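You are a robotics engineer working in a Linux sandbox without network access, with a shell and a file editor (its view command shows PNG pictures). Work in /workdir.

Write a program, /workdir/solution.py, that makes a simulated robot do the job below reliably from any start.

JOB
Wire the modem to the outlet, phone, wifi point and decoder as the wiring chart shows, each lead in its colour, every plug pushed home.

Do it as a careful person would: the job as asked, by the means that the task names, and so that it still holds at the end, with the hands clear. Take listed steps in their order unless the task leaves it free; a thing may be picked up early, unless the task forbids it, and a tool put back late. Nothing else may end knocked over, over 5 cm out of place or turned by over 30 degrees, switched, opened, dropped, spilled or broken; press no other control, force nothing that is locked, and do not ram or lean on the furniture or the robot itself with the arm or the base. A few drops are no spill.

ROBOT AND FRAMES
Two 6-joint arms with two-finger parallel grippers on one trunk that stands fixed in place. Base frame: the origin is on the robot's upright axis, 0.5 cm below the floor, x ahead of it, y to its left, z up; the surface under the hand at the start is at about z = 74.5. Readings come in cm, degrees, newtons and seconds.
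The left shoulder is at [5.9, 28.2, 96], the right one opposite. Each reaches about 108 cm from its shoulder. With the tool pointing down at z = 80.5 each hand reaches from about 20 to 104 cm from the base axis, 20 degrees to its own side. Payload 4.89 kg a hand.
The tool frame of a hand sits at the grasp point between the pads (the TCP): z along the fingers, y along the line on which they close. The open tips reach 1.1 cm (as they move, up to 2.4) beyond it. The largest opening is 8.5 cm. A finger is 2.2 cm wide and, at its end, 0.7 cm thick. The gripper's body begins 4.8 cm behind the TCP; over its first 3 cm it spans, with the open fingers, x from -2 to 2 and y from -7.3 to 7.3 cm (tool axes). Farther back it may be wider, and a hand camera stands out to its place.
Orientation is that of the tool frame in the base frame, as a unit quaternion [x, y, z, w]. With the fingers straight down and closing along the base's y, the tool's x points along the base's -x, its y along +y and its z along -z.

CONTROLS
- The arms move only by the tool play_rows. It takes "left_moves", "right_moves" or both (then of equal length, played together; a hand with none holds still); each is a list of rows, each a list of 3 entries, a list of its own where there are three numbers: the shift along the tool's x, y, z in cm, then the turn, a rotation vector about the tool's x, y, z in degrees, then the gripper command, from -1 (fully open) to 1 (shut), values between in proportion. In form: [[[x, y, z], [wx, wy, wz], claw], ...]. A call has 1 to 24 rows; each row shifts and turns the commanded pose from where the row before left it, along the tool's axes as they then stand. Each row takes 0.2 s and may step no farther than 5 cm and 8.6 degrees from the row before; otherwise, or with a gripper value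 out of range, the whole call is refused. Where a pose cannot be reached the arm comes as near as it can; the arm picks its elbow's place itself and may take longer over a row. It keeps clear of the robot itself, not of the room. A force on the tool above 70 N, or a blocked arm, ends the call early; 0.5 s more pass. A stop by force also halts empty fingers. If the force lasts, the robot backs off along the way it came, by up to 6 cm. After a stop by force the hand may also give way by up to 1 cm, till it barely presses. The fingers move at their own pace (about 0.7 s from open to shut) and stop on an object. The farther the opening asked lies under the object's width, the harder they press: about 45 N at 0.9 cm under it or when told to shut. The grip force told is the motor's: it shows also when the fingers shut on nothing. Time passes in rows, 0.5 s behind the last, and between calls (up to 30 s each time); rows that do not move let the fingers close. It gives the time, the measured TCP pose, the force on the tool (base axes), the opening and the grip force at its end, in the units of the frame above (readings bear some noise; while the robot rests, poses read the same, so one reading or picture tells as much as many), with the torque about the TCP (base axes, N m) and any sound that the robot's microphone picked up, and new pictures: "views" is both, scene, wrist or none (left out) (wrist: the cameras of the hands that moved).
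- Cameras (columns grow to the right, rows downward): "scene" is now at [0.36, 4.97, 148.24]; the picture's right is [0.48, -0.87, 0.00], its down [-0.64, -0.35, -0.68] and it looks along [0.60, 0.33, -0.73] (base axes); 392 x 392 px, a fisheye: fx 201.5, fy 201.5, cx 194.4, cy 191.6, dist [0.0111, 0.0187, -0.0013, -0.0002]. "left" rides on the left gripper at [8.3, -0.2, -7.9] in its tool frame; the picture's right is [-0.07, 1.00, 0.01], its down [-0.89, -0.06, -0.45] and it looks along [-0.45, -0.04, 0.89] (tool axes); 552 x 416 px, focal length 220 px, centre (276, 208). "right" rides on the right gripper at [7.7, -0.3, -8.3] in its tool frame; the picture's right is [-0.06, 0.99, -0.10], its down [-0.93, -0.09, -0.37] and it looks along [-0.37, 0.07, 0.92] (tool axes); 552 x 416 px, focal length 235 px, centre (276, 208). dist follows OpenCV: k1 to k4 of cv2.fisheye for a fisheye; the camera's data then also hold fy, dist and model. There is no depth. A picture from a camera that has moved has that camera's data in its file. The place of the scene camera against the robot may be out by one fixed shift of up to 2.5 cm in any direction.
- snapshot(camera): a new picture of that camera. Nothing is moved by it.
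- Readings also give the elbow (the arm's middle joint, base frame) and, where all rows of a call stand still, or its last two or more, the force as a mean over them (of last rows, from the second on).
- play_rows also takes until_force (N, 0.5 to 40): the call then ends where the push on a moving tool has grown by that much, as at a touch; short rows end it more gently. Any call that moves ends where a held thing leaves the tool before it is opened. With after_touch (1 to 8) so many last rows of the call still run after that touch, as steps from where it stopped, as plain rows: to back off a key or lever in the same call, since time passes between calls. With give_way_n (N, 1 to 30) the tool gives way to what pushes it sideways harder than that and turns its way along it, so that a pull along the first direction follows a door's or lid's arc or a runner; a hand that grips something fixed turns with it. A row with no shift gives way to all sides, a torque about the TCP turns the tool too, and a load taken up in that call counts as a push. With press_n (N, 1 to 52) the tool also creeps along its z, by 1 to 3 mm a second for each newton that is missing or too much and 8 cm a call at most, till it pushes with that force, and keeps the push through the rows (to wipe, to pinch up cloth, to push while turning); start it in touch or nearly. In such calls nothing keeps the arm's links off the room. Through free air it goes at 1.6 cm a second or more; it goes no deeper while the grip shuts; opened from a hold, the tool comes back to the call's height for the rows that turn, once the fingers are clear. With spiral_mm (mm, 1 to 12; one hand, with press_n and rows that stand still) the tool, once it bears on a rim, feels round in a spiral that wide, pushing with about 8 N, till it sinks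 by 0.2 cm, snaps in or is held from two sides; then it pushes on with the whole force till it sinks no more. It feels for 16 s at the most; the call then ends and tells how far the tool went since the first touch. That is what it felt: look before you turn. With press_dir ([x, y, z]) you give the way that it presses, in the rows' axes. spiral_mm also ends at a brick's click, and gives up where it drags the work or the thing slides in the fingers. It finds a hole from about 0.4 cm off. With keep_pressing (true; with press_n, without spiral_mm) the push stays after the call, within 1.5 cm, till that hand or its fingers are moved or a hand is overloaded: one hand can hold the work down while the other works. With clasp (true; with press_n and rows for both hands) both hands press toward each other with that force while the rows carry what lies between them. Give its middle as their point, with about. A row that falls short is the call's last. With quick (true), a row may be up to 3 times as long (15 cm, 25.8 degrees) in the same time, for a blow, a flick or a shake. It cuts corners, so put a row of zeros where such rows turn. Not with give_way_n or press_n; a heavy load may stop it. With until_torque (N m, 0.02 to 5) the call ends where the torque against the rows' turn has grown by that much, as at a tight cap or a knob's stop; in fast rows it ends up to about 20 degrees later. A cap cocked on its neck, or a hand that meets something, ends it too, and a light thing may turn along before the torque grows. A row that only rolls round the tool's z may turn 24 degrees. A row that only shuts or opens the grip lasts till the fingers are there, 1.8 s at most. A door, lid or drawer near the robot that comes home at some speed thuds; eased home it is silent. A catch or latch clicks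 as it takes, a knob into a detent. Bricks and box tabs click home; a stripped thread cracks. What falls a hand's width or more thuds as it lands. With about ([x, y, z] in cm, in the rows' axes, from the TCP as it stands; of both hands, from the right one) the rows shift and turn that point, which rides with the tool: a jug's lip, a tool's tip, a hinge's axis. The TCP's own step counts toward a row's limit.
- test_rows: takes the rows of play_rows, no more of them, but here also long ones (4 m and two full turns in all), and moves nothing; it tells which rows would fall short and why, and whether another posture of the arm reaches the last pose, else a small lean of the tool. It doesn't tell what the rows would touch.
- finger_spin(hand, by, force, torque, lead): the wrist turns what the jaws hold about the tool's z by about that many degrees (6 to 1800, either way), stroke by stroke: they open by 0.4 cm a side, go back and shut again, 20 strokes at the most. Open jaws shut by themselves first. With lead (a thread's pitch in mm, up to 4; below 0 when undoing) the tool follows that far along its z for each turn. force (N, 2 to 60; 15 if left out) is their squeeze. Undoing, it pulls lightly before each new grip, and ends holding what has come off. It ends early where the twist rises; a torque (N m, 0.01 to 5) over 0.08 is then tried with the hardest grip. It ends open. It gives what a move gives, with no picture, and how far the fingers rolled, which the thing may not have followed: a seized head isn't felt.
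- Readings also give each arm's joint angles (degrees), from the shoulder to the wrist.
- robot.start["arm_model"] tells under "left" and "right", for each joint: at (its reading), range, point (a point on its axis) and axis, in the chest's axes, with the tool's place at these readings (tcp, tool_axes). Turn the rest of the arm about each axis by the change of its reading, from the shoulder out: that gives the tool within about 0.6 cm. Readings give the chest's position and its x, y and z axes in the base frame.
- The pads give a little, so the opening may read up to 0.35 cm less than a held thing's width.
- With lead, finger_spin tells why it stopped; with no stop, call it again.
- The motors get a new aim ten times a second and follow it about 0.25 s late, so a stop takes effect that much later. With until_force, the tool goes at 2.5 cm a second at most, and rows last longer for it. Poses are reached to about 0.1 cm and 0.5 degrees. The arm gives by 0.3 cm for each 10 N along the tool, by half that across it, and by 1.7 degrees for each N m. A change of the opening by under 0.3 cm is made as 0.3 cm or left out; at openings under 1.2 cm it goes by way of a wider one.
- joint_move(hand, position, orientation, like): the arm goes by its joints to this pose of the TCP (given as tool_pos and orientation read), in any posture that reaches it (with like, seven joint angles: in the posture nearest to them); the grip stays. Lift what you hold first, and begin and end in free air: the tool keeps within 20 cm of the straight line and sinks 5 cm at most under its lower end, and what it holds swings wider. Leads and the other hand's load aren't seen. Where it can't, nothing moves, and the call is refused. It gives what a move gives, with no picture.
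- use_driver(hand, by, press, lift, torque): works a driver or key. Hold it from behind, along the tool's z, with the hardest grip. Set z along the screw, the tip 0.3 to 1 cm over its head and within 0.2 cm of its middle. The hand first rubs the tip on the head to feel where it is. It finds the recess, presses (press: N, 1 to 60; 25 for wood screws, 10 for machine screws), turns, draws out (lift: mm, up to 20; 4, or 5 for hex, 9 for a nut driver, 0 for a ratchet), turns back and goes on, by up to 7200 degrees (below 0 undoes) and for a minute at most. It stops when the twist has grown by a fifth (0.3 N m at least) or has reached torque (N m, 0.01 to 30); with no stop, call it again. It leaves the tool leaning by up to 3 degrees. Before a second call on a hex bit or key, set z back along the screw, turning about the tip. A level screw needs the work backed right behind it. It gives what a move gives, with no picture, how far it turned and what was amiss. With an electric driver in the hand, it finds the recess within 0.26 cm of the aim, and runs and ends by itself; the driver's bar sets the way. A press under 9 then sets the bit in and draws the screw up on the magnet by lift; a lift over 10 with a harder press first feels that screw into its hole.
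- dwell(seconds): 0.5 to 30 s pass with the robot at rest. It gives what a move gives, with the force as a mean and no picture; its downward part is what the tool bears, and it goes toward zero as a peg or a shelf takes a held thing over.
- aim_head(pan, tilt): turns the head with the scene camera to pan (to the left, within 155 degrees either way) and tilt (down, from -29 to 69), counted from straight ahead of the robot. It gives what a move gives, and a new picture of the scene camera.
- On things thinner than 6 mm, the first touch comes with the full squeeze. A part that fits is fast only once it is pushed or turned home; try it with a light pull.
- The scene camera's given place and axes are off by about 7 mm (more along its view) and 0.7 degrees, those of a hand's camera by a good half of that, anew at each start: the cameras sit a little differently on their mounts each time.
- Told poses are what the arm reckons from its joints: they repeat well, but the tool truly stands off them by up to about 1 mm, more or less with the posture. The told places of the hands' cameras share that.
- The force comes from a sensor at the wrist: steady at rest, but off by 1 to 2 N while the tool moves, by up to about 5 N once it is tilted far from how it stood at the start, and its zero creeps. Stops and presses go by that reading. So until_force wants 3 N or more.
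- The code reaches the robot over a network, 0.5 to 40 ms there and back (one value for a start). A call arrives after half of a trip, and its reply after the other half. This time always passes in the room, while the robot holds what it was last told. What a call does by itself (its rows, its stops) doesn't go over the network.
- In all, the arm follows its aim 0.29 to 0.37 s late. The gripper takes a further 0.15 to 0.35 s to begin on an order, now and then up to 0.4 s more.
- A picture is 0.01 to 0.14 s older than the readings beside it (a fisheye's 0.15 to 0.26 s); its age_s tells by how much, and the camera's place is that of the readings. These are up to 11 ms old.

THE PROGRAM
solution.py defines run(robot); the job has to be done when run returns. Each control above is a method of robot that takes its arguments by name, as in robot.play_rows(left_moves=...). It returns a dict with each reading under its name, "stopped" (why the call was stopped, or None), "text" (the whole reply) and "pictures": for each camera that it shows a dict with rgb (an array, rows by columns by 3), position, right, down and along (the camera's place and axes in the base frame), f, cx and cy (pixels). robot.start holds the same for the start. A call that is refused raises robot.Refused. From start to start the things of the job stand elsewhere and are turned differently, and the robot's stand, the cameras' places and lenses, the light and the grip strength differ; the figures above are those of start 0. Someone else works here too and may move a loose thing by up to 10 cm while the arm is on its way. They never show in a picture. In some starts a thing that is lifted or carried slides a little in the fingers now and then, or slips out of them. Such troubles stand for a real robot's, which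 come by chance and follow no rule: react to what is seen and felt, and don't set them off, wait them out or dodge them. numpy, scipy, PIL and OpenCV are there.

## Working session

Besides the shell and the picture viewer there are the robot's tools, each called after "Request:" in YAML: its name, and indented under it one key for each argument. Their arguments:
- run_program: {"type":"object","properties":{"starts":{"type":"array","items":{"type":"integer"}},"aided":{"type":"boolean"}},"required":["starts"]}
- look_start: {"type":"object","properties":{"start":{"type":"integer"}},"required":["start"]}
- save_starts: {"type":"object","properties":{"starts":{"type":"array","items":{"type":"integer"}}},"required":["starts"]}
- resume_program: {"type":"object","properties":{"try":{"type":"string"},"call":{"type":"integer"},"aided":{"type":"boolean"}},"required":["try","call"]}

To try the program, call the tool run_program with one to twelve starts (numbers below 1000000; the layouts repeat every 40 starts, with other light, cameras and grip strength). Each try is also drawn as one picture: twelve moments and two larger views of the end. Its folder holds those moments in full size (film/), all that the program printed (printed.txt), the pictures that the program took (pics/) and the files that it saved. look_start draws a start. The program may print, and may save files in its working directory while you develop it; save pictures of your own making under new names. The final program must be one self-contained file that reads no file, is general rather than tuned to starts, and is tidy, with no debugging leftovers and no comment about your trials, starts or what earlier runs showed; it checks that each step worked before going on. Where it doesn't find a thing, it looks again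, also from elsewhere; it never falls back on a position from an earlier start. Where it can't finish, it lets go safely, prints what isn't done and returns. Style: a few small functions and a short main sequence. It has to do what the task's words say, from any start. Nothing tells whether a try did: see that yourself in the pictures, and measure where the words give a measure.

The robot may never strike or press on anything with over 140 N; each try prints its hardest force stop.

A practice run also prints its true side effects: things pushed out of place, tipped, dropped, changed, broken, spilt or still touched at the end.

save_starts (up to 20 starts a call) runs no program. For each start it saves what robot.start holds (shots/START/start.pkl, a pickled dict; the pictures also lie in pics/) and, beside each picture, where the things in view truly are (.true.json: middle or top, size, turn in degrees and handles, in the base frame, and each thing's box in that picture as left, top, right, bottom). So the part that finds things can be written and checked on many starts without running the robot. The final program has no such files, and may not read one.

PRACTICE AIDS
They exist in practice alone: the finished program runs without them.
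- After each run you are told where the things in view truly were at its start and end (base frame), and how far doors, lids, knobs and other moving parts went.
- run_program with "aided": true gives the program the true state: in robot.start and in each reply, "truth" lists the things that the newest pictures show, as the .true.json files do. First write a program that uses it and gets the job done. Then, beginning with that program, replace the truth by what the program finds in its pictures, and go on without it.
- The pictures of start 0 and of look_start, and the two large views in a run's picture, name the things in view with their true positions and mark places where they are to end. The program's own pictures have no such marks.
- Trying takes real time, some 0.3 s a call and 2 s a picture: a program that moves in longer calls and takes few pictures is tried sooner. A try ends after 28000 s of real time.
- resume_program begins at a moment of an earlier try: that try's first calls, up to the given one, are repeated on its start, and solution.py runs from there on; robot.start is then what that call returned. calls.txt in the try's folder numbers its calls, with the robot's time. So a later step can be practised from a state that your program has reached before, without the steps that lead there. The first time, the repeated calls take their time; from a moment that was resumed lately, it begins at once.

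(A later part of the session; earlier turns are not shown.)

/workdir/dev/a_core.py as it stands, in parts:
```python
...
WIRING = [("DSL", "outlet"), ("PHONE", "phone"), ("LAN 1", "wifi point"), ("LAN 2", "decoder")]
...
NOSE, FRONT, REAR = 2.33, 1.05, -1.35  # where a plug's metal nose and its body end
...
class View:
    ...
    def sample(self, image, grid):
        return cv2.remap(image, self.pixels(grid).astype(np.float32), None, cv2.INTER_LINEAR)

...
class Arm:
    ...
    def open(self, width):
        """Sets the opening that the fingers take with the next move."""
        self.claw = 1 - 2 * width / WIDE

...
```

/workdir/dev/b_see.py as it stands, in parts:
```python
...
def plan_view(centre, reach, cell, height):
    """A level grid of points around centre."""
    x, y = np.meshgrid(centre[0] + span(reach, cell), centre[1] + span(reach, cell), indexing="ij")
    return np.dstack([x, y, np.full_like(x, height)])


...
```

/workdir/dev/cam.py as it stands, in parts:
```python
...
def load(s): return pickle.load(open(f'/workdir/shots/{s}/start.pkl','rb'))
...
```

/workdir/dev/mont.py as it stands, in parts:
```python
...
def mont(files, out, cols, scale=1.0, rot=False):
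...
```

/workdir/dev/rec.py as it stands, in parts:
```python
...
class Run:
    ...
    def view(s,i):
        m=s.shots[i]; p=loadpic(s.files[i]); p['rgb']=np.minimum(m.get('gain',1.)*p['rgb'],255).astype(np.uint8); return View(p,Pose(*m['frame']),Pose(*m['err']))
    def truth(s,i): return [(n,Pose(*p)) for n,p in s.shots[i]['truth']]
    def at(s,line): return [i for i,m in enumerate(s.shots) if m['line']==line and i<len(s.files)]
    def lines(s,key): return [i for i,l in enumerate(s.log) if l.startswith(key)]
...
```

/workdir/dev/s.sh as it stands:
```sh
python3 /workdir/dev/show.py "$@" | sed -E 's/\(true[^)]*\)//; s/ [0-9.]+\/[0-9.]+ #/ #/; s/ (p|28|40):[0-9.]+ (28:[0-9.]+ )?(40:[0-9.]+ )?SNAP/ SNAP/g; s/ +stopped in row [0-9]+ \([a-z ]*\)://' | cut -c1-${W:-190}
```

View /workdir/v/a.png

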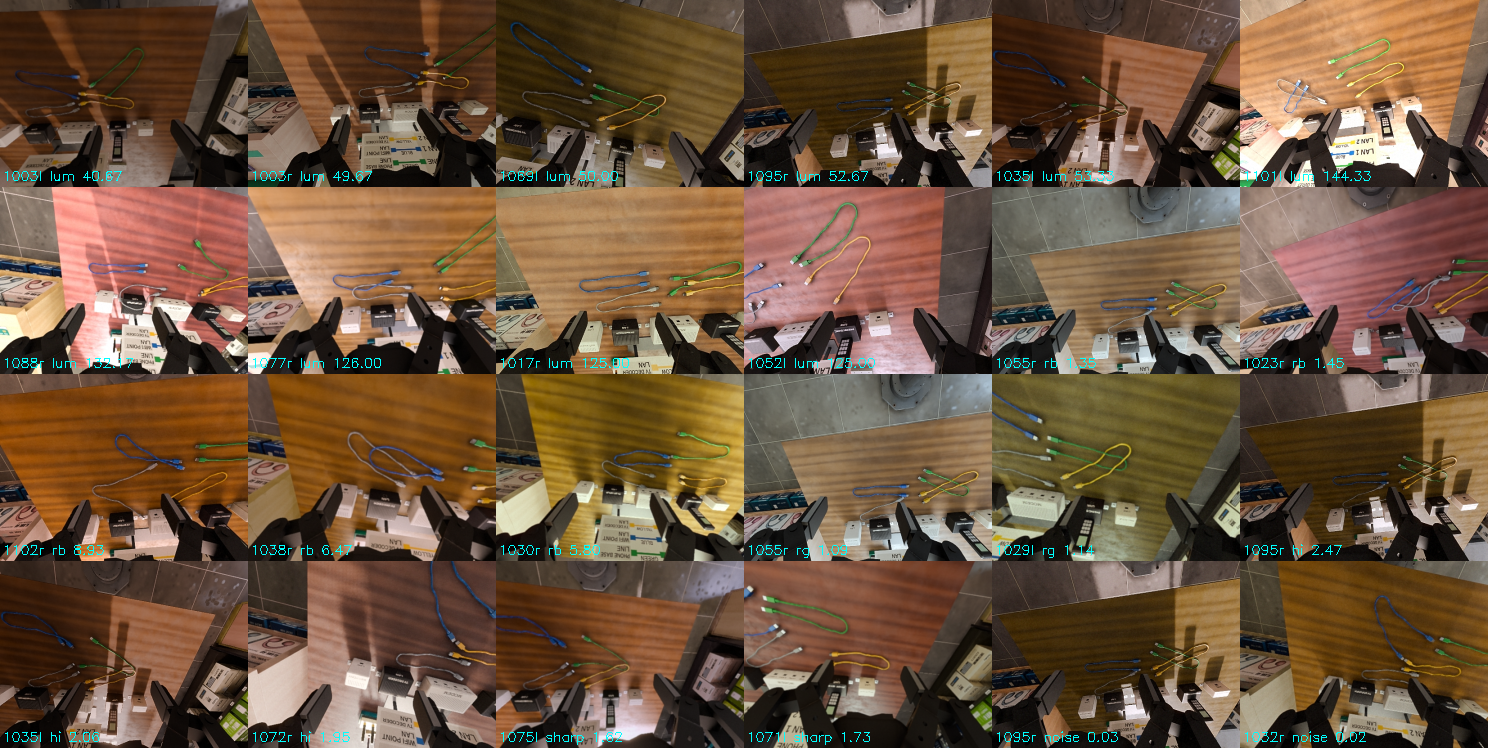

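Request:
run_program:
  starts: [1003,1069,1095,1035,1101,1088,1077,1017,1030,1072,1075,1052]
  aided: true

```text
start 1003: the program ran to its end; ended at 541 s after 233 calls; force stops 0; side effects: none; picture: runs/042_start1003/film.png
truly, at the start (base frame, cm): grey lead middle [66.8, -18.7, 74.2]; grey plug middle [63.3, -5.4, 74.5], turned 13.0 degrees; grey plug middle [66.9, -3.6, 74.5], turned 21.0 degrees; green lead middle [48.8, 22.6, 74.2]; green plug middle [54.1, 8.0, 74.5], turned -150.0 degrees; green plug middle [60.6, 14.2, 74.5], turned -143.0 degrees; blue lead middle [50.5, -14.2, 74.2]; blue plug middle [49.8, 1.0, 74.5], turned -7.0 degrees; blue plug middle [59.6, -1.9, 74.5], turned -28.0 degrees; yellow lead middle [63.6, 15.6, 74.6]; yellow plug middle [58.2, 2.4, 74.7], turned 173.0 degrees; yellow plug middle [63.5, 0.9, 74.5], turned -168.0 degrees
truly, at the end (base frame, cm): grey lead middle [63.0, 17.9, 75.4]; grey plug middle [75.8, 31.5, 77.2], turned -92.0 degrees; grey plug middle [74.4, 2.0, 77.3], turned -95.0 degrees; green lead middle [63.6, 2.2, 76.0]; green plug middle [74.1, -2.1, 77.3], turned -91.0 degrees; green plug middle [75.2, 17.5, 77.2], turned -91.0 degrees; blue lead middle [48.6, -10.1, 74.2]; blue plug middle [44.3, 7.1, 74.5], turned 17.0 degrees; blue plug middle [64.8, -5.1, 74.5], turned -60.0 degrees; yellow lead middle [39.8, 9.5, 74.2]; yellow plug middle [33.2, -3.9, 74.5], turned 167.0 degrees; yellow plug middle [39.8, -4.7, 74.5], turned -170.0 degrees
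Stopped: a cord is caught on the right hand
Not plugged in: LAN 1, wifi point, LAN 2, decoder
truly DSL PHONE LAN 1 LAN 2 outlet phone decoder wifi point tries 7

start 1069: the program ran to its end; ended at 915 s after 407 calls; force stops 0; side effects: none; picture: runs/042_start1069/film.png
truly, at the start (base frame, cm): grey lead middle [66.9, -20.9, 73.9]; grey plug middle [65.8, -6.2, 74.2], turned -12.0 degrees; grey plug middle [76.5, -8.2, 74.2], turned -27.0 degrees; green lead middle [66.7, 12.1, 74.0]; green plug middle [59.6, -0.7, 74.2], turned 160.0 degrees; green plug middle [63.7, -2.4, 74.2], turned 159.0 degrees; blue lead middle [47.0, -18.5, 73.9]; blue plug middle [52.9, -5.0, 74.2], turned -31.0 degrees; blue plug middle [57.8, -8.3, 74.2], turned -34.0 degrees; yellow lead middle [69.5, 14.4, 74.3]; yellow plug middle [73.5, -0.5, 74.3], turned -159.0 degrees; yellow plug middle [78.1, 3.6, 74.2], turned -167.0 degrees
truly, at the end (base frame, cm): grey lead middle [71.3, 11.4, 75.3]; grey plug middle [86.5, 22.4, 77.0], turned -102.0 degrees; green lead middle [67.9, 2.4, 75.2]; green plug middle [83.4, 8.8, 77.0], turned -103.0 degrees; blue lead middle [63.3, -28.5, 75.2]; blue plug middle [70.4, -47.7, 77.0], turned -104.0 degrees; yellow lead middle [63.0, -24.2, 75.9]; yellow plug middle [77.3, -18.1, 77.0], turned -103.0 degrees; yellow plug middle [73.8, -33.1, 77.0], turned -102.0 degrees
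All eight plugs are home.
truly wifi point tries 13

start 1095: the program ran to its end; ended at 1177 s after 456 calls; force stops 0; side effects: none; picture: runs/042_start1095/film.png
truly, at the start (base frame, cm): grey lead middle [87.3, -20.2, 75.1]; grey plug middle [76.6, -10.4, 75.4], turned 41.0 degrees; grey plug middle [85.0, -4.3, 75.4], turned 22.0 degrees; green lead middle [66.8, 12.4, 75.3]; green plug middle [59.9, -0.5, 75.5], turned 163.0 degrees; green plug middle [64.2, -2.0, 75.4], turned 157.0 degrees; blue lead middle [73.2, -23.8, 75.1]; blue plug middle [68.7, -10.0, 75.4], turned 9.0 degrees; blue plug middle [74.0, -8.9, 75.4], turned 3.0 degrees; yellow lead middle [65.5, 13.5, 75.3]; yellow plug middle [72.3, 0.5, 75.5], turned -145.0 degrees; yellow plug middle [76.3, 3.4, 75.4], turned -136.0 degrees
truly, at the end (base frame, cm): grey lead middle [71.9, 18.6, 76.5]; grey plug middle [85.0, 7.1, 78.2], turned -80.0 degrees; grey plug middle [78.8, 35.8, 78.2], turned -77.0 degrees; green lead middle [71.7, 10.0, 76.5]; green plug middle [81.8, 22.1, 78.2], turned -78.0 degrees; green plug middle [85.9, 3.1, 78.2], turned -78.0 degrees; blue lead middle [79.3, -20.1, 76.5]; blue plug middle [93.9, -34.6, 78.2], turned -79.0 degrees; yellow lead middle [75.3, -14.8, 76.5]; yellow plug middle [90.8, -19.9, 78.2], turned 102.0 degrees
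All eight plugs are home.
truly - tries 17

start 1035: the program ran to its end; ended at 5094 s after 1948 calls; force stops 0; side effects: none; picture: runs/042_start1035/film.png
truly, at the start (base frame, cm): grey lead middle [76.8, -26.3, 75.2]; grey plug middle [69.0, -13.7, 75.5], turned 30.0 degrees; grey plug middle [73.6, -12.1, 75.5], turned 29.0 degrees; green lead middle [68.3, 8.6, 75.2]; green plug middle [56.2, -0.2, 75.5], turned 142.0 degrees; green plug middle [69.0, -7.9, 75.5], turned -179.0 degrees; blue lead middle [49.7, -24.4, 75.4]; blue plug middle [56.3, -14.7, 75.5], turned -65.0 degrees; blue plug middle [57.8, -11.3, 75.6], turned -55.0 degrees; yellow lead middle [76.6, 8.0, 75.3]; yellow plug middle [78.7, -6.6, 75.5], turned -163.0 degrees; yellow plug middle [83.3, -5.0, 75.5], turned -163.0 degrees
truly, at the end (base frame, cm): grey lead middle [74.9, 9.8, 76.5]; grey plug middle [88.9, 21.9, 78.3], turned -98.0 degrees; grey plug middle [84.9, -7.2, 78.3], turned -99.0 degrees; green lead middle [73.7, 1.6, 77.2]; green plug middle [83.9, -11.1, 78.3], turned 81.0 degrees; green plug middle [87.0, 8.0, 78.3], turned 82.0 degrees; blue lead middle [70.2, -31.2, 76.4]; blue plug middle [83.7, -15.2, 78.3], turned -97.0 degrees; blue plug middle [78.7, -49.3, 78.3], turned -99.0 degrees; yellow lead middle [70.1, -25.7, 76.9]; yellow plug middle [80.9, -34.5, 78.3], turned -98.0 degrees; yellow plug middle [83.1, -19.2, 78.3], turned -98.0 degrees
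All eight plugs are home.
truly PHONE=-1.5 phone tries 55

start 1101: the program ran to its end; ended at 837 s after 356 calls; force stops 0; side effects: none; picture: runs/042_start1101/film.png
truly, at the start (base frame, cm): grey lead middle [67.6, 0.7, 74.5]; grey plug middle [72.7, 13.3, 74.4], turned -30.0 degrees; grey plug middle [74.7, 13.9, 74.4], turned -21.0 degrees; green lead middle [49.6, 38.6, 74.0]; green plug middle [51.9, 24.1, 74.4], turned -162.0 degrees; green plug middle [58.6, 26.5, 74.4], turned -143.0 degrees; blue lead middle [75.1, -4.7, 74.0]; blue plug middle [62.8, 3.4, 74.4], turned 48.0 degrees; blue plug middle [65.8, 6.7, 74.4], turned 48.0 degrees; yellow lead middle [59.2, 45.8, 74.0]; yellow plug middle [63.1, 31.5, 74.4], turned -153.0 degrees; yellow plug middle [69.7, 35.0, 74.4], turned -141.0 degrees
truly, at the end (base frame, cm): grey lead middle [60.7, 43.8, 75.7]; grey plug middle [69.5, 61.1, 77.2], turned -76.0 degrees; green lead middle [61.8, 35.2, 75.4]; green plug middle [77.6, 28.7, 77.2], turned -76.0 degrees; blue lead middle [72.0, 5.2, 75.1]; blue plug middle [78.6, 24.6, 77.2], turned -76.0 degrees; yellow lead middle [72.8, 15.8, 75.8]; yellow plug middle [83.3, 5.8, 77.2], turned -77.0 degrees; yellow plug middle [79.6, 20.7, 77.3], turned -76.0 degrees
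All eight plugs are home.
truly - tries 12

start 1088: the program ran to its end; ended at 776 s after 349 calls; force stops 0; side effects: none; picture: runs/042_start1088/film.png
truly, at the start (base frame, cm): grey lead middle [72.4, -29.2, 76.7]; grey plug middle [68.8, -15.4, 73.9], turned -1.0 degrees; grey plug middle [72.4, -18.1, 73.9], turned 17.0 degrees; green lead middle [56.6, 5.7, 73.5]; green plug middle [45.2, -5.5, 73.9], turned 141.0 degrees; green plug middle [56.4, -9.1, 73.9], turned 154.0 degrees; blue lead middle [59.4, -43.2, 73.5]; blue plug middle [56.7, -28.6, 73.9], turned 7.0 degrees; blue plug middle [59.8, -28.9, 73.9], turned 1.0 degrees; yellow lead middle [64.3, 21.5, 73.5]; yellow plug middle [68.3, 8.4, 73.9], turned -149.0 degrees; yellow plug middle [70.8, 7.6, 73.9], turned -159.0 degrees
truly, at the end (base frame, cm): grey lead middle [69.3, 12.8, 75.4]; grey plug middle [74.5, -3.2, 76.8], turned -95.0 degrees; grey plug middle [76.9, 25.9, 76.8], turned 85.0 degrees; green lead middle [61.3, 3.1, 74.9]; green plug middle [75.8, 12.0, 76.8], turned -95.0 degrees; blue lead middle [61.2, -27.8, 74.8]; blue plug middle [71.0, -45.8, 76.8], turned -95.0 degrees; yellow lead middle [60.6, -22.2, 75.3]; yellow plug middle [72.3, -30.9, 76.8], turned -95.0 degrees
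All eight plugs are home.
truly - tries 10

start 1077: the program ran to its end; ended at 1097 s after 446 calls; force stops 0; side effects: none; picture: runs/042_start1077/film.png
truly, at the start (base frame, cm): grey lead middle [72.7, -31.1, 74.0]; grey plug middle [71.0, -16.4, 74.3], turned -8.0 degrees; grey plug middle [75.3, -17.0, 74.2], turned -8.0 degrees; green lead middle [51.9, 7.1, 73.8]; green plug middle [59.9, -5.0, 74.2], turned -142.0 degrees; green plug middle [63.4, -2.3, 74.2], turned -140.0 degrees; blue lead middle [66.8, -38.3, 73.8]; blue plug middle [63.4, -22.7, 74.2], turned 2.0 degrees; blue plug middle [67.6, -25.5, 74.2], turned 12.0 degrees; yellow lead middle [75.6, 16.3, 73.8]; yellow plug middle [73.2, 1.0, 74.2], turned 170.0 degrees; yellow plug middle [79.4, 3.3, 74.2], turned 161.0 degrees
truly, at the end (base frame, cm): grey lead middle [72.4, 8.8, 76.3]; grey plug middle [80.0, 28.5, 77.0], turned 92.0 degrees; grey plug middle [80.0, -0.6, 77.1], turned -91.0 degrees; green lead middle [66.4, 5.1, 75.2]; green plug middle [80.1, 14.6, 77.0], turned -90.0 degrees; blue lead middle [68.8, -26.5, 75.3]; blue plug middle [80.1, -43.4, 77.0], turned -90.0 degrees; yellow lead middle [66.9, -20.9, 76.1]; yellow plug middle [80.1, -28.4, 77.0], turned 90.0 degrees
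All eight plugs are home.
truly - tries 15

start 1017: the program ran to its end; ended at 854 s after 383 calls; force stops 0; side effects: none; picture: runs/042_start1017/film.png
truly, at the start (base frame, cm): grey lead middle [70.9, -9.8, 73.5]; grey plug middle [63.3, 2.9, 73.9], turned 20.0 degrees; grey plug middle [70.9, 5.4, 73.9], turned 10.0 degrees; green lead middle [56.5, 24.5, 73.6]; green plug middle [58.3, 11.0, 73.9], turned -174.0 degrees; green plug middle [64.7, 11.4, 73.9], turned -134.0 degrees; blue lead middle [61.5, -15.9, 73.5]; blue plug middle [56.7, -2.0, 73.9], turned 11.0 degrees; blue plug middle [61.0, -1.2, 73.9], turned 11.0 degrees; yellow lead middle [59.3, 32.0, 73.6]; yellow plug middle [59.9, 17.3, 73.9], turned -173.0 degrees; yellow plug middle [64.7, 18.2, 73.9], turned -162.0 degrees
truly, at the end (base frame, cm): grey lead middle [61.8, 32.5, 74.8]; grey plug middle [72.5, 48.5, 76.8], turned -83.0 degrees; grey plug middle [75.8, 19.4, 76.8], turned -85.0 degrees; green lead middle [61.7, 23.6, 74.9]; green plug middle [76.2, 15.3, 76.8], turned -84.0 degrees; blue lead middle [67.4, -7.2, 74.9]; blue plug middle [76.7, 11.2, 76.8], turned -83.0 degrees; blue plug middle [80.4, -23.0, 76.8], turned -84.0 degrees; yellow lead middle [64.0, -1.9, 74.8]; yellow plug middle [77.2, 7.0, 76.7], turned -84.0 degrees
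All eight plugs are home.
truly - tries 11

start 1030: the program ran to its end; ended at 888 s after 370 calls; force stops 0; side effects: none; picture: runs/042_start1030/film.png
truly, at the start (base frame, cm): grey lead middle [63.8, -30.5, 75.3]; grey plug middle [65.2, -15.0, 75.6], turned -12.0 degrees; grey plug middle [72.2, -18.9, 75.6], turned -16.0 degrees; green lead middle [51.7, 9.1, 75.3]; green plug middle [44.5, -4.7, 75.6], turned 173.0 degrees; green plug middle [54.8, -5.3, 75.6], turned 172.0 degrees; blue lead middle [56.2, -23.2, 75.3]; blue plug middle [54.6, -9.9, 75.6], turned -18.0 degrees; blue plug middle [59.2, -7.9, 75.6], turned -4.0 degrees; yellow lead middle [69.7, 15.4, 75.3]; yellow plug middle [65.6, 1.1, 75.6], turned 161.0 degrees; yellow plug middle [69.2, 2.0, 75.6], turned 149.0 degrees
truly, at the end (base frame, cm): grey lead middle [63.5, 10.0, 76.7]; grey plug middle [76.8, 21.9, 78.3], turned -98.0 degrees; grey plug middle [73.3, -7.6, 78.3], turned -99.0 degrees; green lead middle [60.5, -0.8, 76.9]; green plug middle [75.3, 7.9, 78.3], turned -96.0 degrees; blue lead middle [62.7, -31.3, 76.4]; blue plug middle [68.0, -49.6, 78.3], turned -99.0 degrees; yellow lead middle [58.5, -26.7, 77.0]; yellow plug middle [70.0, -34.7, 78.3], turned -97.0 degrees
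All eight plugs are home.
truly wifi point tries 12

start 1072: the program ran to its end; ended at 756 s after 334 calls; force stops 0; side effects: none; picture: runs/042_start1072/film.png
truly, at the start (base frame, cm): grey lead middle [73.5, -12.0, 74.8]; grey plug middle [72.6, 2.1, 75.2], turned -13.0 degrees; grey plug middle [79.2, 2.1, 75.2], turned -29.0 degrees; green lead middle [63.3, 25.3, 74.8]; green plug middle [55.7, 12.1, 75.2], turned 161.0 degrees; green plug middle [60.9, 11.3, 75.2], turned 153.0 degrees; blue lead middle [48.3, -9.7, 74.8]; blue plug middle [54.9, 5.6, 75.2], turned -33.0 degrees; blue plug middle [62.6, -5.7, 75.2], turned -47.0 degrees; yellow lead middle [70.5, 12.3, 74.8]; yellow plug middle [65.8, -1.5, 75.2], turned 143.0 degrees; yellow plug middle [69.6, -2.1, 75.2], turned 167.0 degrees
truly, at the end (base frame, cm): grey lead middle [72.9, 21.3, 76.2]; grey plug middle [88.3, 33.3, 78.0], turned -101.0 degrees; grey plug middle [82.1, 4.7, 78.0], turned -104.0 degrees; green lead middle [70.0, 13.6, 76.0]; green plug middle [81.2, 0.6, 78.0], turned -103.0 degrees; green plug middle [85.4, 19.6, 78.0], turned -102.0 degrees; blue lead middle [65.6, -17.8, 76.0]; blue plug middle [80.3, -3.4, 78.0], turned -102.0 degrees; blue plug middle [72.9, -37.0, 78.0], turned -103.0 degrees; yellow lead middle [66.2, -13.4, 76.4]; yellow plug middle [76.2, -22.4, 78.0], turned -102.0 degrees; yellow plug middle [79.4, -7.4, 78.0], turned -103.0 degrees
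All eight plugs are home.
truly wifi point tries 10

start 1075: the program ran to its end; ended at 747 s after 319 calls; force stops 0; side effects: none; picture: runs/042_start1075/film.png
truly, at the start (base frame, cm): grey lead middle [76.8, -26.3, 75.2]; grey plug middle [69.0, -13.7, 75.5], turned 30.0 degrees; grey plug middle [73.6, -12.1, 75.5], turned 29.0 degrees; green lead middle [68.3, 8.7, 75.2]; green plug middle [56.2, -0.2, 75.5], turned 142.0 degrees; green plug middle [69.0, -7.9, 75.5], turned -179.0 degrees; blue lead middle [49.7, -24.4, 75.4]; blue plug middle [56.3, -14.7, 75.5], turned -65.0 degrees; blue plug middle [57.8, -11.3, 75.6], turned -55.0 degrees; yellow lead middle [76.6, 8.0, 75.3]; yellow plug middle [78.7, -6.6, 75.5], turned -163.0 degrees; yellow plug middle [83.3, -5.0, 75.5], turned -163.0 degrees
truly, at the end (base frame, cm): grey lead middle [74.7, 9.6, 76.4]; grey plug middle [88.9, 22.0, 78.3], turned -98.0 degrees; green lead middle [72.1, 0.4, 76.5]; blue lead middle [72.7, -31.4, 76.7]; blue plug middle [78.7, -49.3, 78.3], turned -99.0 degrees; blue plug middle [83.7, -15.2, 78.3], turned -98.0 degrees; yellow lead middle [68.2, -24.6, 76.6]; yellow plug middle [81.0, -34.5, 78.3], turned -98.0 degrees; yellow plug middle [83.1, -19.2, 78.3], turned -98.0 degrees
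All eight plugs are home.
truly - tries 10

start 1052: the program ran to its end; ended at 887 s after 394 calls; force stops 0; side effects: none; picture: runs/042_start1052/film.png
truly, at the start (base frame, cm): grey lead middle [80.7, -9.9, 75.2]; grey plug middle [74.2, 4.1, 75.5], turned 45.0 degrees; grey plug middle [75.3, -1.0, 75.4], turned 74.0 degrees; green lead middle [49.6, 40.4, 75.0]; green plug middle [56.1, 26.5, 75.4], turned -147.0 degrees; green plug middle [57.8, 29.6, 75.4], turned -163.0 degrees; blue lead middle [66.8, -0.3, 75.0]; blue plug middle [57.9, 11.4, 75.4], turned 22.0 degrees; blue plug middle [65.8, 15.2, 75.4], turned 12.0 degrees; yellow lead middle [59.0, 43.9, 75.0]; yellow plug middle [64.2, 28.9, 75.4], turned -137.0 degrees; yellow plug middle [73.4, 38.0, 75.4], turned -130.0 degrees
truly, at the end (base frame, cm): grey lead middle [68.8, 39.0, 76.3]; grey plug middle [79.2, 54.2, 78.3], turned -81.0 degrees; grey plug middle [83.1, 25.3, 78.3], turned -83.0 degrees; green lead middle [70.0, 29.3, 76.7]; green plug middle [81.1, 40.4, 78.3], turned -82.0 degrees; green plug middle [83.6, 21.1, 78.3], turned -83.0 degrees; blue lead middle [75.2, -1.5, 76.3]; blue plug middle [84.2, 17.0, 78.3], turned -82.0 degrees; blue plug middle [88.5, -17.1, 78.3], turned -83.0 degrees; yellow lead middle [72.7, 3.7, 76.4]; yellow plug middle [84.7, 12.9, 78.3], turned -82.0 degrees
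All eight plugs are home.
truly - tries 13
```

```bash
cd /workdir && sh dev/s.sh 042_start1003; grep -v survey runs/042_start1003/log.txt | tail -22 | cut -c1-230; grep gain runs/042*/log.txt | cut -c15- | tr '\n' ' '; echo; W=170 sh dev/s.sh 042_start1035
```

```text
0 s1 aside l cord #0 op0.44
1 s4 DSL r 1.09@-8.2,-0.1,0.7/113 body #1 op1.4 SNAP
2 s1 outlet l 1.03@-9.6,11.0,0.7/72 body-slide #2 op1.4 !slid 0.8 0.6,-0.0,-2.4/0,0,-15 0.7,-0.0,-2.4/0,0,-15 SNAP
3 s3 phone l 1.21@-15.4,17.5,0.7/-47 body #3 op1.4 SNAP
4 s1 PHONE l 1.21@-18.1,11.7,0.7/-48 body #4 op1.4 SNAP
5 s2 wifi point r 0.98@-15.2,13.7,0.7/78 body #5 op1.48 !carry stopped -15.4,12.4,3.7/78,0,15 F[0 0 0] op1.4 the force on the tool chan shift -29.7,12.7,2.7/133,0,15 !carry stopped -16.1,12.
6 s1 wifi point r 1.20@-16.0,14.1,0.7/84 body #6 op1.4 !carry stopped -13.6,-5.3,7.2/53,0,15 F[3 3 0] op1.4 the force on the tool chan !carry stopped -13.5,-5.0,10.6/53,0,16 F[ 4  5 -3] op1.
  picture 5
  gripped -15.34,12.42,2.86/78,-0,15 F[ 1 -1  1] op1.48  stopped in row 1 (right hand): the held thing left the tool; the commanded pose is now the
  carry stopped -15.38,12.37,3.74/78,-0,15 F[0 0 0] op1.4  stopped in row 1 (right hand): the force on the tool changed by as much as was asked; the 
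  shift to -29.72,12.65,2.72/133,0,15
  carry stopped -16.11,12.29,7.16/82,-1,15 F[ 4 -3 -1] op1.44  stopped in row 1 (right hand): the force on the tool changed by as much as was asked; the 
TRY wifi point right 451.70
  close right blue:1.20@-16.02,14.13,0.66/84,0,-0(ok) blue:1.23@-16.05,14.19,0.91/84,-3,5(true -16.10,14.05,0.67/84,0,-0) False
  covered 0.00
  grasp 0.14 0.62 -16.15,12.98,2.70/84,0,15 2.10 True 0
  picture 6
  gripped -16.20,12.97,2.69/83,-0,15 F[0 0 0] op1.4  
  carry stopped -13.57,-5.27,7.23/53,-0,15 F[3 3 0] op1.4  stopped in row 5 (right hand): the force on the tool changed by as much as was asked; the 
  carry stopped -13.54,-5.05,10.64/53,-0,16 F[ 4  5 -3] op1.4  stopped in row 3 (right hand): the force on the tool changed by as much as was asked; the 
  shift to -28.29,14.08,2.72/128,0,15
  carry stopped -13.44,-4.99,11.72/53,-0,15 F[ 6  6 -5] op1.4  stopped in row 1 (right hand): the force on the tool changed by as much as was asked; the 
  carry stopped -13.34,-4.88,12.27/54,0,16 F[ 6  6 -5] op1.4  stopped in row 1 (right hand): the force on the tool changed by as much as was asked; the 
  hooked -13.29,-4.59,12.81/54,1,16 F[ 5  9 -8] op7.48  stopped in row 1 (right hand): the force on the tool changed by as much as was asked; the 
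  hooked -13.28,-4.80,12.85/53,-0,16 F[ 6 11 -8] op7.0  stopped in row 1 (right hand): the force on the tool changed by as much as was asked; the 
  hooked -13.34,-4.70,12.77/54,1,16 F[  8  15 -12] op8.32  stopped in row 1 (right hand): the force on the tool changed by as much as was asked; the 
  hooked -13.40,-4.72,12.77/54,0,17 F[  9  16 -12] op8.28  stopped in row 1 (right hand): the force on the tool changed by as much as was asked; the 
  hooked -13.15,-4.83,13.00/53,-0,16 F[  8  14 -12] op7.48  stopped in row 1 (right hand): the force on the tool changed by as much as was asked; the 
  hooked -13.27,-4.90,12.99/53,-0,16 F[ 7 11 -8] op6.76  stopped in row 1 (right hand): the force on the tool changed by as much as was asked; the 
1003/log.txt:gain [1.36 1.51 1.64] 1003/log.txt:gain [1.25 1.28 1.4 ] 1017/log.txt:gain [1.02 1.   1.  ] 1017/log.txt:gain [1. 1. 1.] 1017/log.txt:  spiral [ 0.12  0.06 -0.52] -3.48,-36.47,5.13/-0,4,15 F[-1 -1  0] op1.48  stopped in row 3 (right hand): it sank and bears again, or is held from two sides; the com 1030/log.txt:gain [1.09 1.14 1.15] 1030/log.txt:gain [1.08 1.01 1.12] 1035/log.txt:gain [1.38 1.57 1.72] 1035/log.txt:gain [1.02 1.1  1.19] 1035/log.txt:  spiral [ 0.64  0.03 -0.24] -2.93,2.05,5.26/0,0,14 F[-2 -1  0] op1.43  stopped in row 3 (right hand): it sank and bears again, or is held from two sides; the com 1052/log.txt:gain [1. 1. 1.] 1052/log.txt:gain [1.02 1.   1.  ] 1069/log.txt:gain [1.3  1.35 1.38] 1069/log.txt:gain [1.09 1.13 1.16] 1072/log.txt:gain [1.24 1.23 1.29] 1072/log.txt:gain [1. 1. 1.] 1072/log.txt:  spiral [ 1.02 -0.14 -0.07] -2.78,-36.51,5.56/1,-0,15 F[-2 -1  1] op1.5  stopped in row 3 (right hand): it sank and bears again, or is held from two sides; the com 1075/log.txt:gain [1.14 1.21 1.16] 1075/log.txt:gain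 [1.12 1.12 1.21] 1077/log.txt:gain [1. 1. 1.] 1077/log.txt:gain [1. 1. 1.] 1077/log.txt:  spiral [ 0.75  0.06 -0.3 ] -2.84,-21.44,5.25/-1,-0,13 F[0 2 1] op1.48  stopped in row 3 (right hand): it sank and bears again, or is held from two sides; the com 1088/log.txt:gain [1. 1. 1.] 1088/log.txt:gain [1. 1. 1.] 1095/log.txt:gain [1.17 1.27 1.34] 1095/log.txt:gain [1.25 1.35 1.38] 1101/log.txt:gain [1. 1. 1.] 1101/log.txt:gain [1.01 1.06 1.1 ] 
0 s1 aside l cord #0 op0.0
1 s1 aside l cord #1 op0.0
2 s1 aside l cord #2 op0.41
3 s8 DSL r 1.09@-11.6,-0.4,1.1/128,1,2 body #3 op1.43 SNAP
4 s1 outlet l 0.92@-19.9,15.9,0.7/87 cord #4 op0.37 shift -12.1,33.9,2.6/94,0,5
5 s2 outlet l 1.06@-11.3,37.3,0.7/80 body #5 op1.43 SNAP
6 s5 PHONE l 1.25@-47.5,10.2,0.7/-134 body #6 op1.43 shift -38.0,-3.3,2.7/-91,0,15
7 s1 PHONE r 1.18@-43.4,-2.4,0.7/-126 body #7 op1.43 HELD 0.7,0.0,-2.3/0,0,-15 true 0.7,0.0,-2.1/180,0,21 p:0.02 s:0.64 SNAP
8 s10 phone l 0.38@-2.2,0.9,0.7/-36
9 s0 draw r cord #8 op0.41 shift -14.1,21.2,2.6/-72,0,5 !carry stopped -16.4,12.5,7.1/98,-1,4 F[ 2 -3 -1] op0.4 the force on the tool c
10 s9 phone r 0.72@-2.1,0.3,0.7/-36 cord #9 op0.41 shift -24.6,22.2,2.6/148,0,5 !carry stopped -7.0,2.6,4.4/-20,0,5 F[ 3  0 -4] op0.4 the force on the tool cha !carry sto
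11 s7 phone r 0.93@-2.0,-0.3,0.7/-38 cord #10 op0.41 shift -26.6,8.9,2.6/-26,0,5 !carry stopped -13.6,5.8,7.0/-26,0,5 F[ 3 -2 -1] op0.4 the force on the tool ch
12 s10 phone r 0.81@-2.1,-0.0,0.7/-38 cord #11 !blocked -6.1,2.0,4.7/-22,0,31 F[-1 -1  5] op2.0 the force on the tool changed 
13 s8 phone r 0.83@-2.1,-0.0,0.7/-36 cord #12 op0.61 shift -21.4,19.6,2.6/140,0,5 !carry stopped -10.6,4.0,6.7/-28,0,5 F[ 3 -1 -2] op0.6 the force on the tool ch !carry s
14 s12 phone r 0.56@-14.6,6.0,2.7/156,4,-10(FALSE)
15 s0 draw r cord #13 op0.41 shift -14.1,21.2,2.6/-72,0,5 !carry stopped -17.3,11.3,7.1/100,-1,5 F[ 2 -3  0] op0.4 the force on the tool 
16 s19 phone l 0.51@-5.7,2.3,2.3/-17,2,3(FALSE)
17 s0 draw r cord #14 op0.41 shift -14.1,21.7,2.6/-82,0,5 !carry stopped -16.0,9.9,7.0/116,0,5 F[ 2 -2  1] op0.4 the force on the tool ch
18 s21 phone r 0.56@-16.0,5.5,2.1/165,-14,-25(FALSE)
19 s0 draw r cord #15 op0.54 shift -14.1,20.1,2.6/113,0,5 !carry stopped -8.7,3.3,5.4/164,0,5 F[ 3 -2 -2] op0.5 the force on the tool cha !carry stopped -8.6,3.2,5.9/164,
20 s17 phone l 0.54@-6.2,2.4,2.5/-18,-5,11(FALSE) body #16 op0.41 shift -11.6,20.0,2.6/60,0,15 !carry stopped -7.1,2.7,4.9/-17,0,15 F[ 4  0 -4] op0.4 the force on the too
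21 s0 draw r cord #17 op0.41 shift -14.3,19.4,2.6/109,0,5 !carry stopped -12.0,4.8,7.0/161,0,5 F[ 6 -3 -3] op0.4 the force on the tool ch !carry stopped -11.8,4.6,7.6/162
22 s21 phone r 0.09@-9.8,9.9,0.7/-44(FALSE)
23 s0 draw r cord #18 op0.37 shift -14.1,21.2,2.6/-72,0,5 !carry stopped -17.6,10.7,7.1/91,-1,5 F[ 3 -3 -1] op0.4 the force on the tool c
24 s2 LAN 1 r 1.20@-27.4,-2.5,1.0/44,12,-2 body-slide #19 op1.43 !slid -1.9 0.6,0.0,-2.2/0,0,-17 -1.1,0.0,-1.9/0,0,-20 shift -21.0,-2.1,2.6/32,0,17
25 s1 wifi point r 1.18@-21.4,-2.3,0.7/34 body #20 op1.43 SNAP
26 s1 LAN 1 r 1.20@-26.3,-9.2,0.7/88 body #21 op1.43 SNAP
27 s9 LAN 2 r 0.40@-8.3,15.8,0.7/-5(FALSE)
28 s11 LAN 2 r 1.26@-32.3,2.1,0.7/-94 body #22 op1.43 SNAP
29 s10 decoder r 1.12@-51.6,11.2,0.7/162 body #23 op1.5 HELD 0.6,0.0,-2.3/0,0,-15 true 0.3,0.1,-2.9/1,0,-22 p:0.17 s:0.23 28:0.39 40:1.9 p:1.9 boo0.0 sock decoder 0.00@-1
30 s6 decoder r 1.20@-4.4,-17.9,1.4/83,7,-13 body #24 op1.36 SQUARE rol0.75 reg1.5 SNAP sock phone 0.00@-1.16F
31 s13 phone l 0.54@-5.9,2.7,3.3/-5,-4,10(FALSE)
32 s0 draw r cord #25 op0.54 shift -14.4,19.6,2.6/109,0,5 !carry stopped -9.5,3.1,5.4/168,0,5 F[ 4 -2 -2] op0.5 the force on the tool cha !carry stopped -9.4,3.0,5.8/168,
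33 s12 phone l 0.50@-6.0,2.1,2.6/-16,0,-43(FALSE)
34 s0 draw r cord #26 op0.41 shift -14.0,19.7,2.6/105,0,5 !carry stopped -12.1,3.9,6.5/164,0,5 F[ 4 -2 -2] op0.4 the force on the tool ch !carry stopped -12.1,3.9,7.2/164
35 s20 phone l 0.53@-7.8,2.9,3.6/-4,-27,-14(FALSE) body #27 op0.61 shift -11.6,20.0,2.6/57,0,15 !carry stopped -8.7,3.1,6.5/-10,0,15 F[ 4 -2 -2] op0.6 the force on the to
36 s0 draw r cord #28 op0.65 shift -13.9,19.0,2.6/-75,0,5 !carry stopped -6.0,2.4,4.8/-16,0,5 F[-1  0 -3] op0.7 the force on the tool cha !carry stopped -6.0,2.4,5.1/-16,
37 s21 phone l 0.53@-10.7,2.9,3.5/-19,-18,14(FALSE) body #29 op0.65 shift -11.8,20.1,2.6/49,0,15 !carry stopped -11.2,5.4,7.1/-8,0,15 F[ 6 -4 -2] op0.7 the force on the t
38 s0 draw r cord #30 op0.41 shift -13.8,19.8,2.6/109,0,5 !carry stopped -14.1,5.9,7.0/159,0,5 F[ 5 -2 -2] op0.4 the force on the tool ch !carry stopped -13.9,5.7,7.8/160
39 s17 phone r 0.52@-17.2,6.1,2.5/164,-14,-38(FALSE)
40 s0 draw r cord #31 op0.31 shift -14.4,21.1,2.6/-72,0,5 !carry stopped -16.8,11.7,7.1/71,-1,5 F[ 2 -2 -1] op0.3 the force on the tool c
41 s20 phone r 0.55@-17.6,6.2,1.8/164,-17,-37(FALSE) body #32 op0.44 shift -25.8,22.3,2.6/130,0,-4 !carry stopped -17.6,6.9,7.2/150,0,-5 F[ 3 -1 -1] op0.4 the force on th
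42 s0 draw r cord #33 op0.65 shift -14.4,22.6,2.6/-74,0,5 !carry stopped -10.3,4.3,5.8/168,0,5 F[ 3 -2 -2] op0.7 the force on the tool ch !carry stopped -10.2,4.3,6.3/168
43 s21 phone l 0.56@-5.0,1.9,2.4/-1,-26,-35(FALSE) cov0.51 body #34 op0.41 shift -11.5,19.6,2.6/71,0,13 !carry stopped -6.3,2.5,5.1/-18,0,13 F[ 3  0 -2] op0.4 the force o
44 s0 draw r cord #35 op0.41 shift -14.2,19.8,2.6/97,0,5 !carry stopped -15.3,6.8,7.0/147,0,5 F[ 3 -2 -1] op0.4 the force on the tool ch
45 s20 phone l 0.44@-17.4,5.9,0.7/148(FALSE)
46 s0 draw r cord #36 op0.48 shift -13.5,19.3,2.6/105,0,5 !carry stopped -12.5,4.5,6.3/160,0,5 F[ 3 -1 -1] op0.5 the force on the tool ch !carry stopped -12.4,4.4,7.1/160
47 s20 phone l 0.57@-6.0,2.4,2.8/-9,-22,-1(FALSE) cov0.12 body #37 op0.41 shift -11.6,20.0,2.6/62,0,15 !carry stopped -7.0,2.5,5.3/-9,0,15 F[ 4 -1 -3] op0.4 the force on 
48 s0 draw r cord #38 op0.31 shift -14.1,21.2,2.6/-72,0,5 !carry stopped -17.1,12.0,7.1/57,0,5 F[ 2 -2  0] op0.3 the force on the tool ch
49 s20 phone r 0.40@-17.8,6.1,0.7/135(FALSE)
50 s0 draw r cord #39 op0.41 shift -24.3,21.4,2.6/-49,0,5 !carry stopped -8.2,2.4,5.3/172,0,5 F[ 3  0 -1] op0.4 the force on the tool cha !carry stopped -8.1,2.4,5.7/172,
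51 s21 phone l 0.46@-4.9,1.8,2.2/-7,0,-33(FALSE) cord #40 op0.44 shift -34.0,11.6,2.6/-63,0,5 !carry stopped -30.3,10.8,7.1/-63,0,5 F[ 6 -3  1] op0.4 the force on the too
52 s21 phone l 0.75@-4.2,1.4,0.7/-26 cord #41 op0.44 shift -34.0,13.4,2.6/-38,0,5 !carry stopped -30.0,12.3,7.1/-39,0,6 F[ 5 -2  1] op0.4 the force on the tool ch sock ph
53 s2 phone l 0.87@-5.2,3.3,0.7/-32 cord #42 op0.65 shift -26.3,23.1,2.6/132,0,5
54 s4 phone l 0.86@-28.2,27.6,0.7/110 body #43 op1.43 HELD 0.5,0.0,-2.3/0,0,-15 true 0.5,-0.1,-2.1/180,0,12 SNAP
```

View /workdir/runs/042_start1003/film.png

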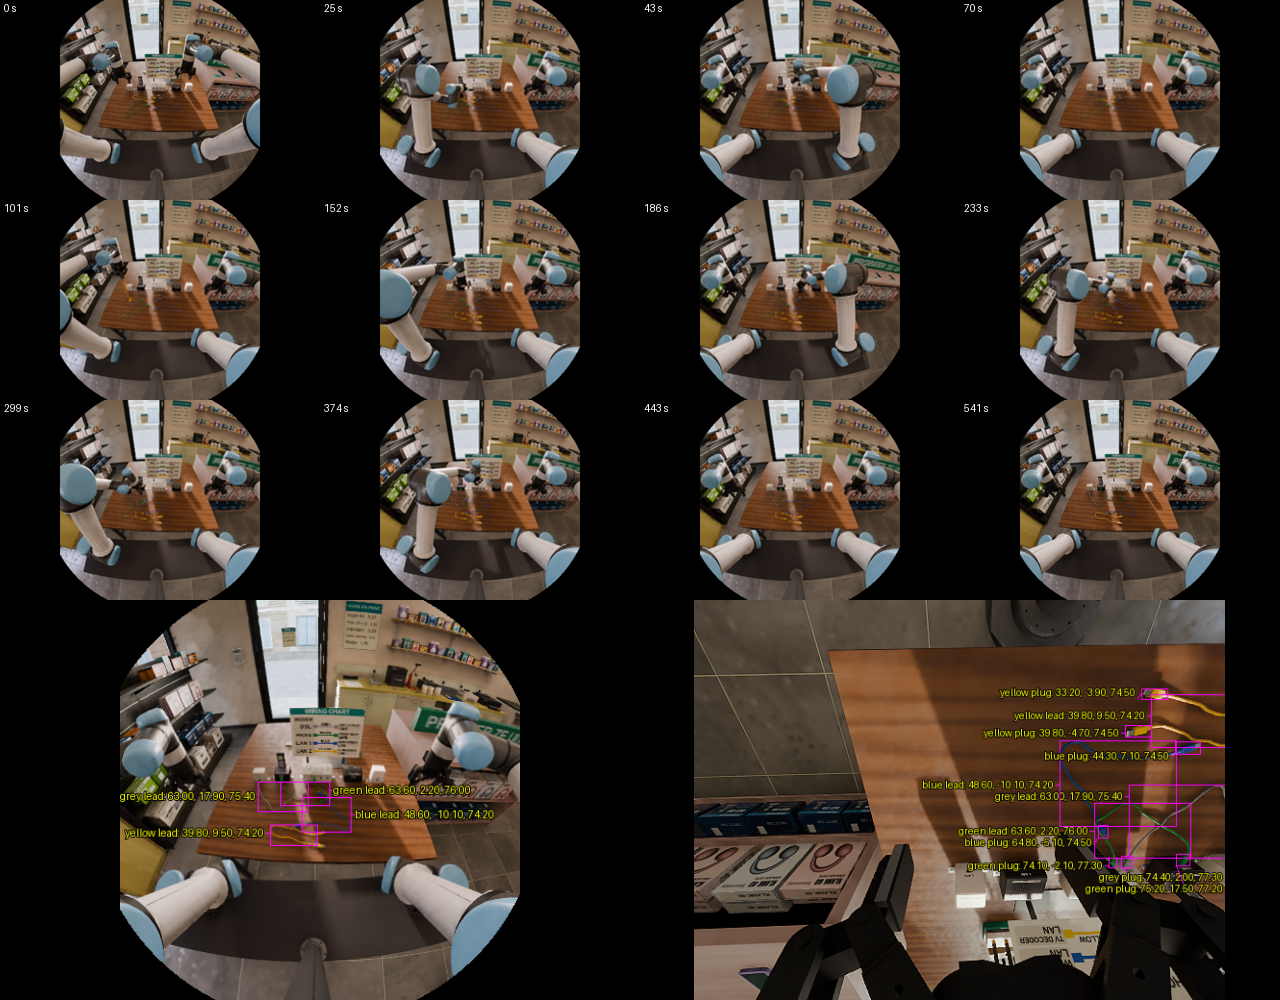

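```bash
cd /workdir/dev && python3 -c "
from rec import *
I=[]
for n,ks in (('042_start1003',(5,6)),('042_start1035',(6,7,8,9,10,11,13,42))):
    g=cv2.imread(f'/workdir/runs/{n}/grasps.jpg')
    I+=[(255*(g[k//5*301:k//5*301+301,k%5*301:k%5*301+301]/255.)**.7).astype(np.uint8) for k in ks]
r=Run('042_start1035'); L=r.lines('  close')
for l in (L[5],L[6],L[7]):
    for i in r.at(l)[-2:]:
        v=r.view(i); g=plan_view([-5,2,0],7.5,.05,1.5)[::-1,::-1]; I.append((255*(v.sample(v.rgb,g)[...,::-1]/255.)**.6).astype(np.uint8))
mont(I[:15],'/workdir/v/a.png',5)"
```

```text
(no output)
```

View /workdir/v/a.png

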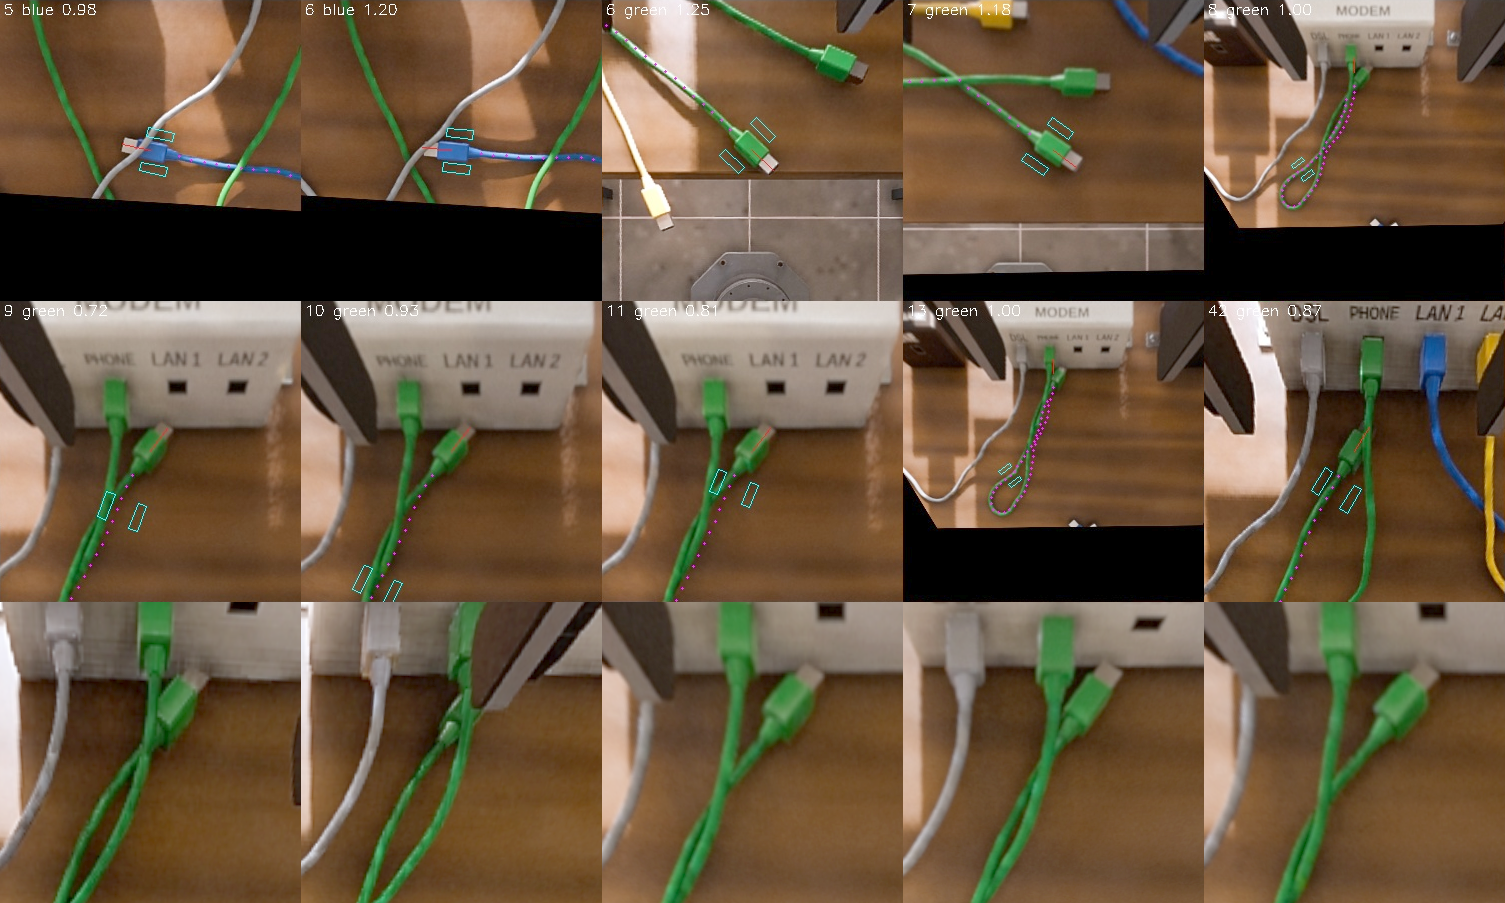

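```bash
cd /workdir/dev && cat > t53.py <<'EOF'
from rec import *
import collections
H=collections.Counter(); odd=[]
for f in sorted(glob.glob('/workdir/runs/0[2-9]*/shots.pkl')):
    shots,b=pickle.load(open(f,'rb'))
    if not b: continue
    k,S=b
    for c,ends in enumerate(WIRING):
        for e in ends:
            seq=[]
            for m in shots:
                if e in m['home']:
                    d=[p[0]-S[e] for n,p in m['truth'] if n==NAMES[c]]; d=[x for x in d if abs(x[1:]).max()<.8 and x[0]>-3]
                    if d:
                        g=-d[0][0]-FRONT*k
                        if not seq or abs(seq[-1][1]-g)>.13: seq.append((int(m['t'] or 0),round(float(g),2)))
            if seq:
                H[round(seq[-1][1],1)]+=1
                if max(g for t,g in seq)>.27: odd.append((f.split('/')[3],e,seq))
print(sorted(H.items()))
for o in odd: print(*o)
for n in ('1069','1030','1072'):
    r=Run('042_start'+n); l=r.lines('  socket wifi')[-1]; print(n,[[(p.at-r.bench.sockets['wifi point']) for nm,p in r.truth(i) if nm=='blue'] for i in r.at(l)])
EOF
python3 t53.py; grep -ohE "heard.*|\['[^]]*\]" ../runs/042_start1035/log.txt | sort | uniq -c
```

```text
[(-0.3, 1), (-0.2, 7), (-0.1, 95), (-0.0, 363), (0.1, 200), (0.2, 20), (0.3, 1), (0.4, 1)]
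022_start71 wifi point [(0, 0.04), (0, 0.28), (0, 0.04), (0, 0.28)]
032_start140 outlet [(0, 0.31), (0, 0.11), (0, 0.31), (0, 0.11), (0, 0.31), (0, 0.11), (0, 0.31), (0, 0.11), (0, 0.31), (0, 0.11)]
042_start1035 PHONE [(0, 0.03), (0, 0.25), (0, 0.43)]
1069 [[array([-0.92, 34.47,  0.04]), array([-1.1 , -0.02,  0.04])], []]
1030 [[array([-1.08,  0.03,  0.03]), array([-0.93, 34.51,  0.03])], []]
1072 [[array([-0.89, 34.29, -0.03]), array([-1.07, -0.11, -0.03])], []]
```

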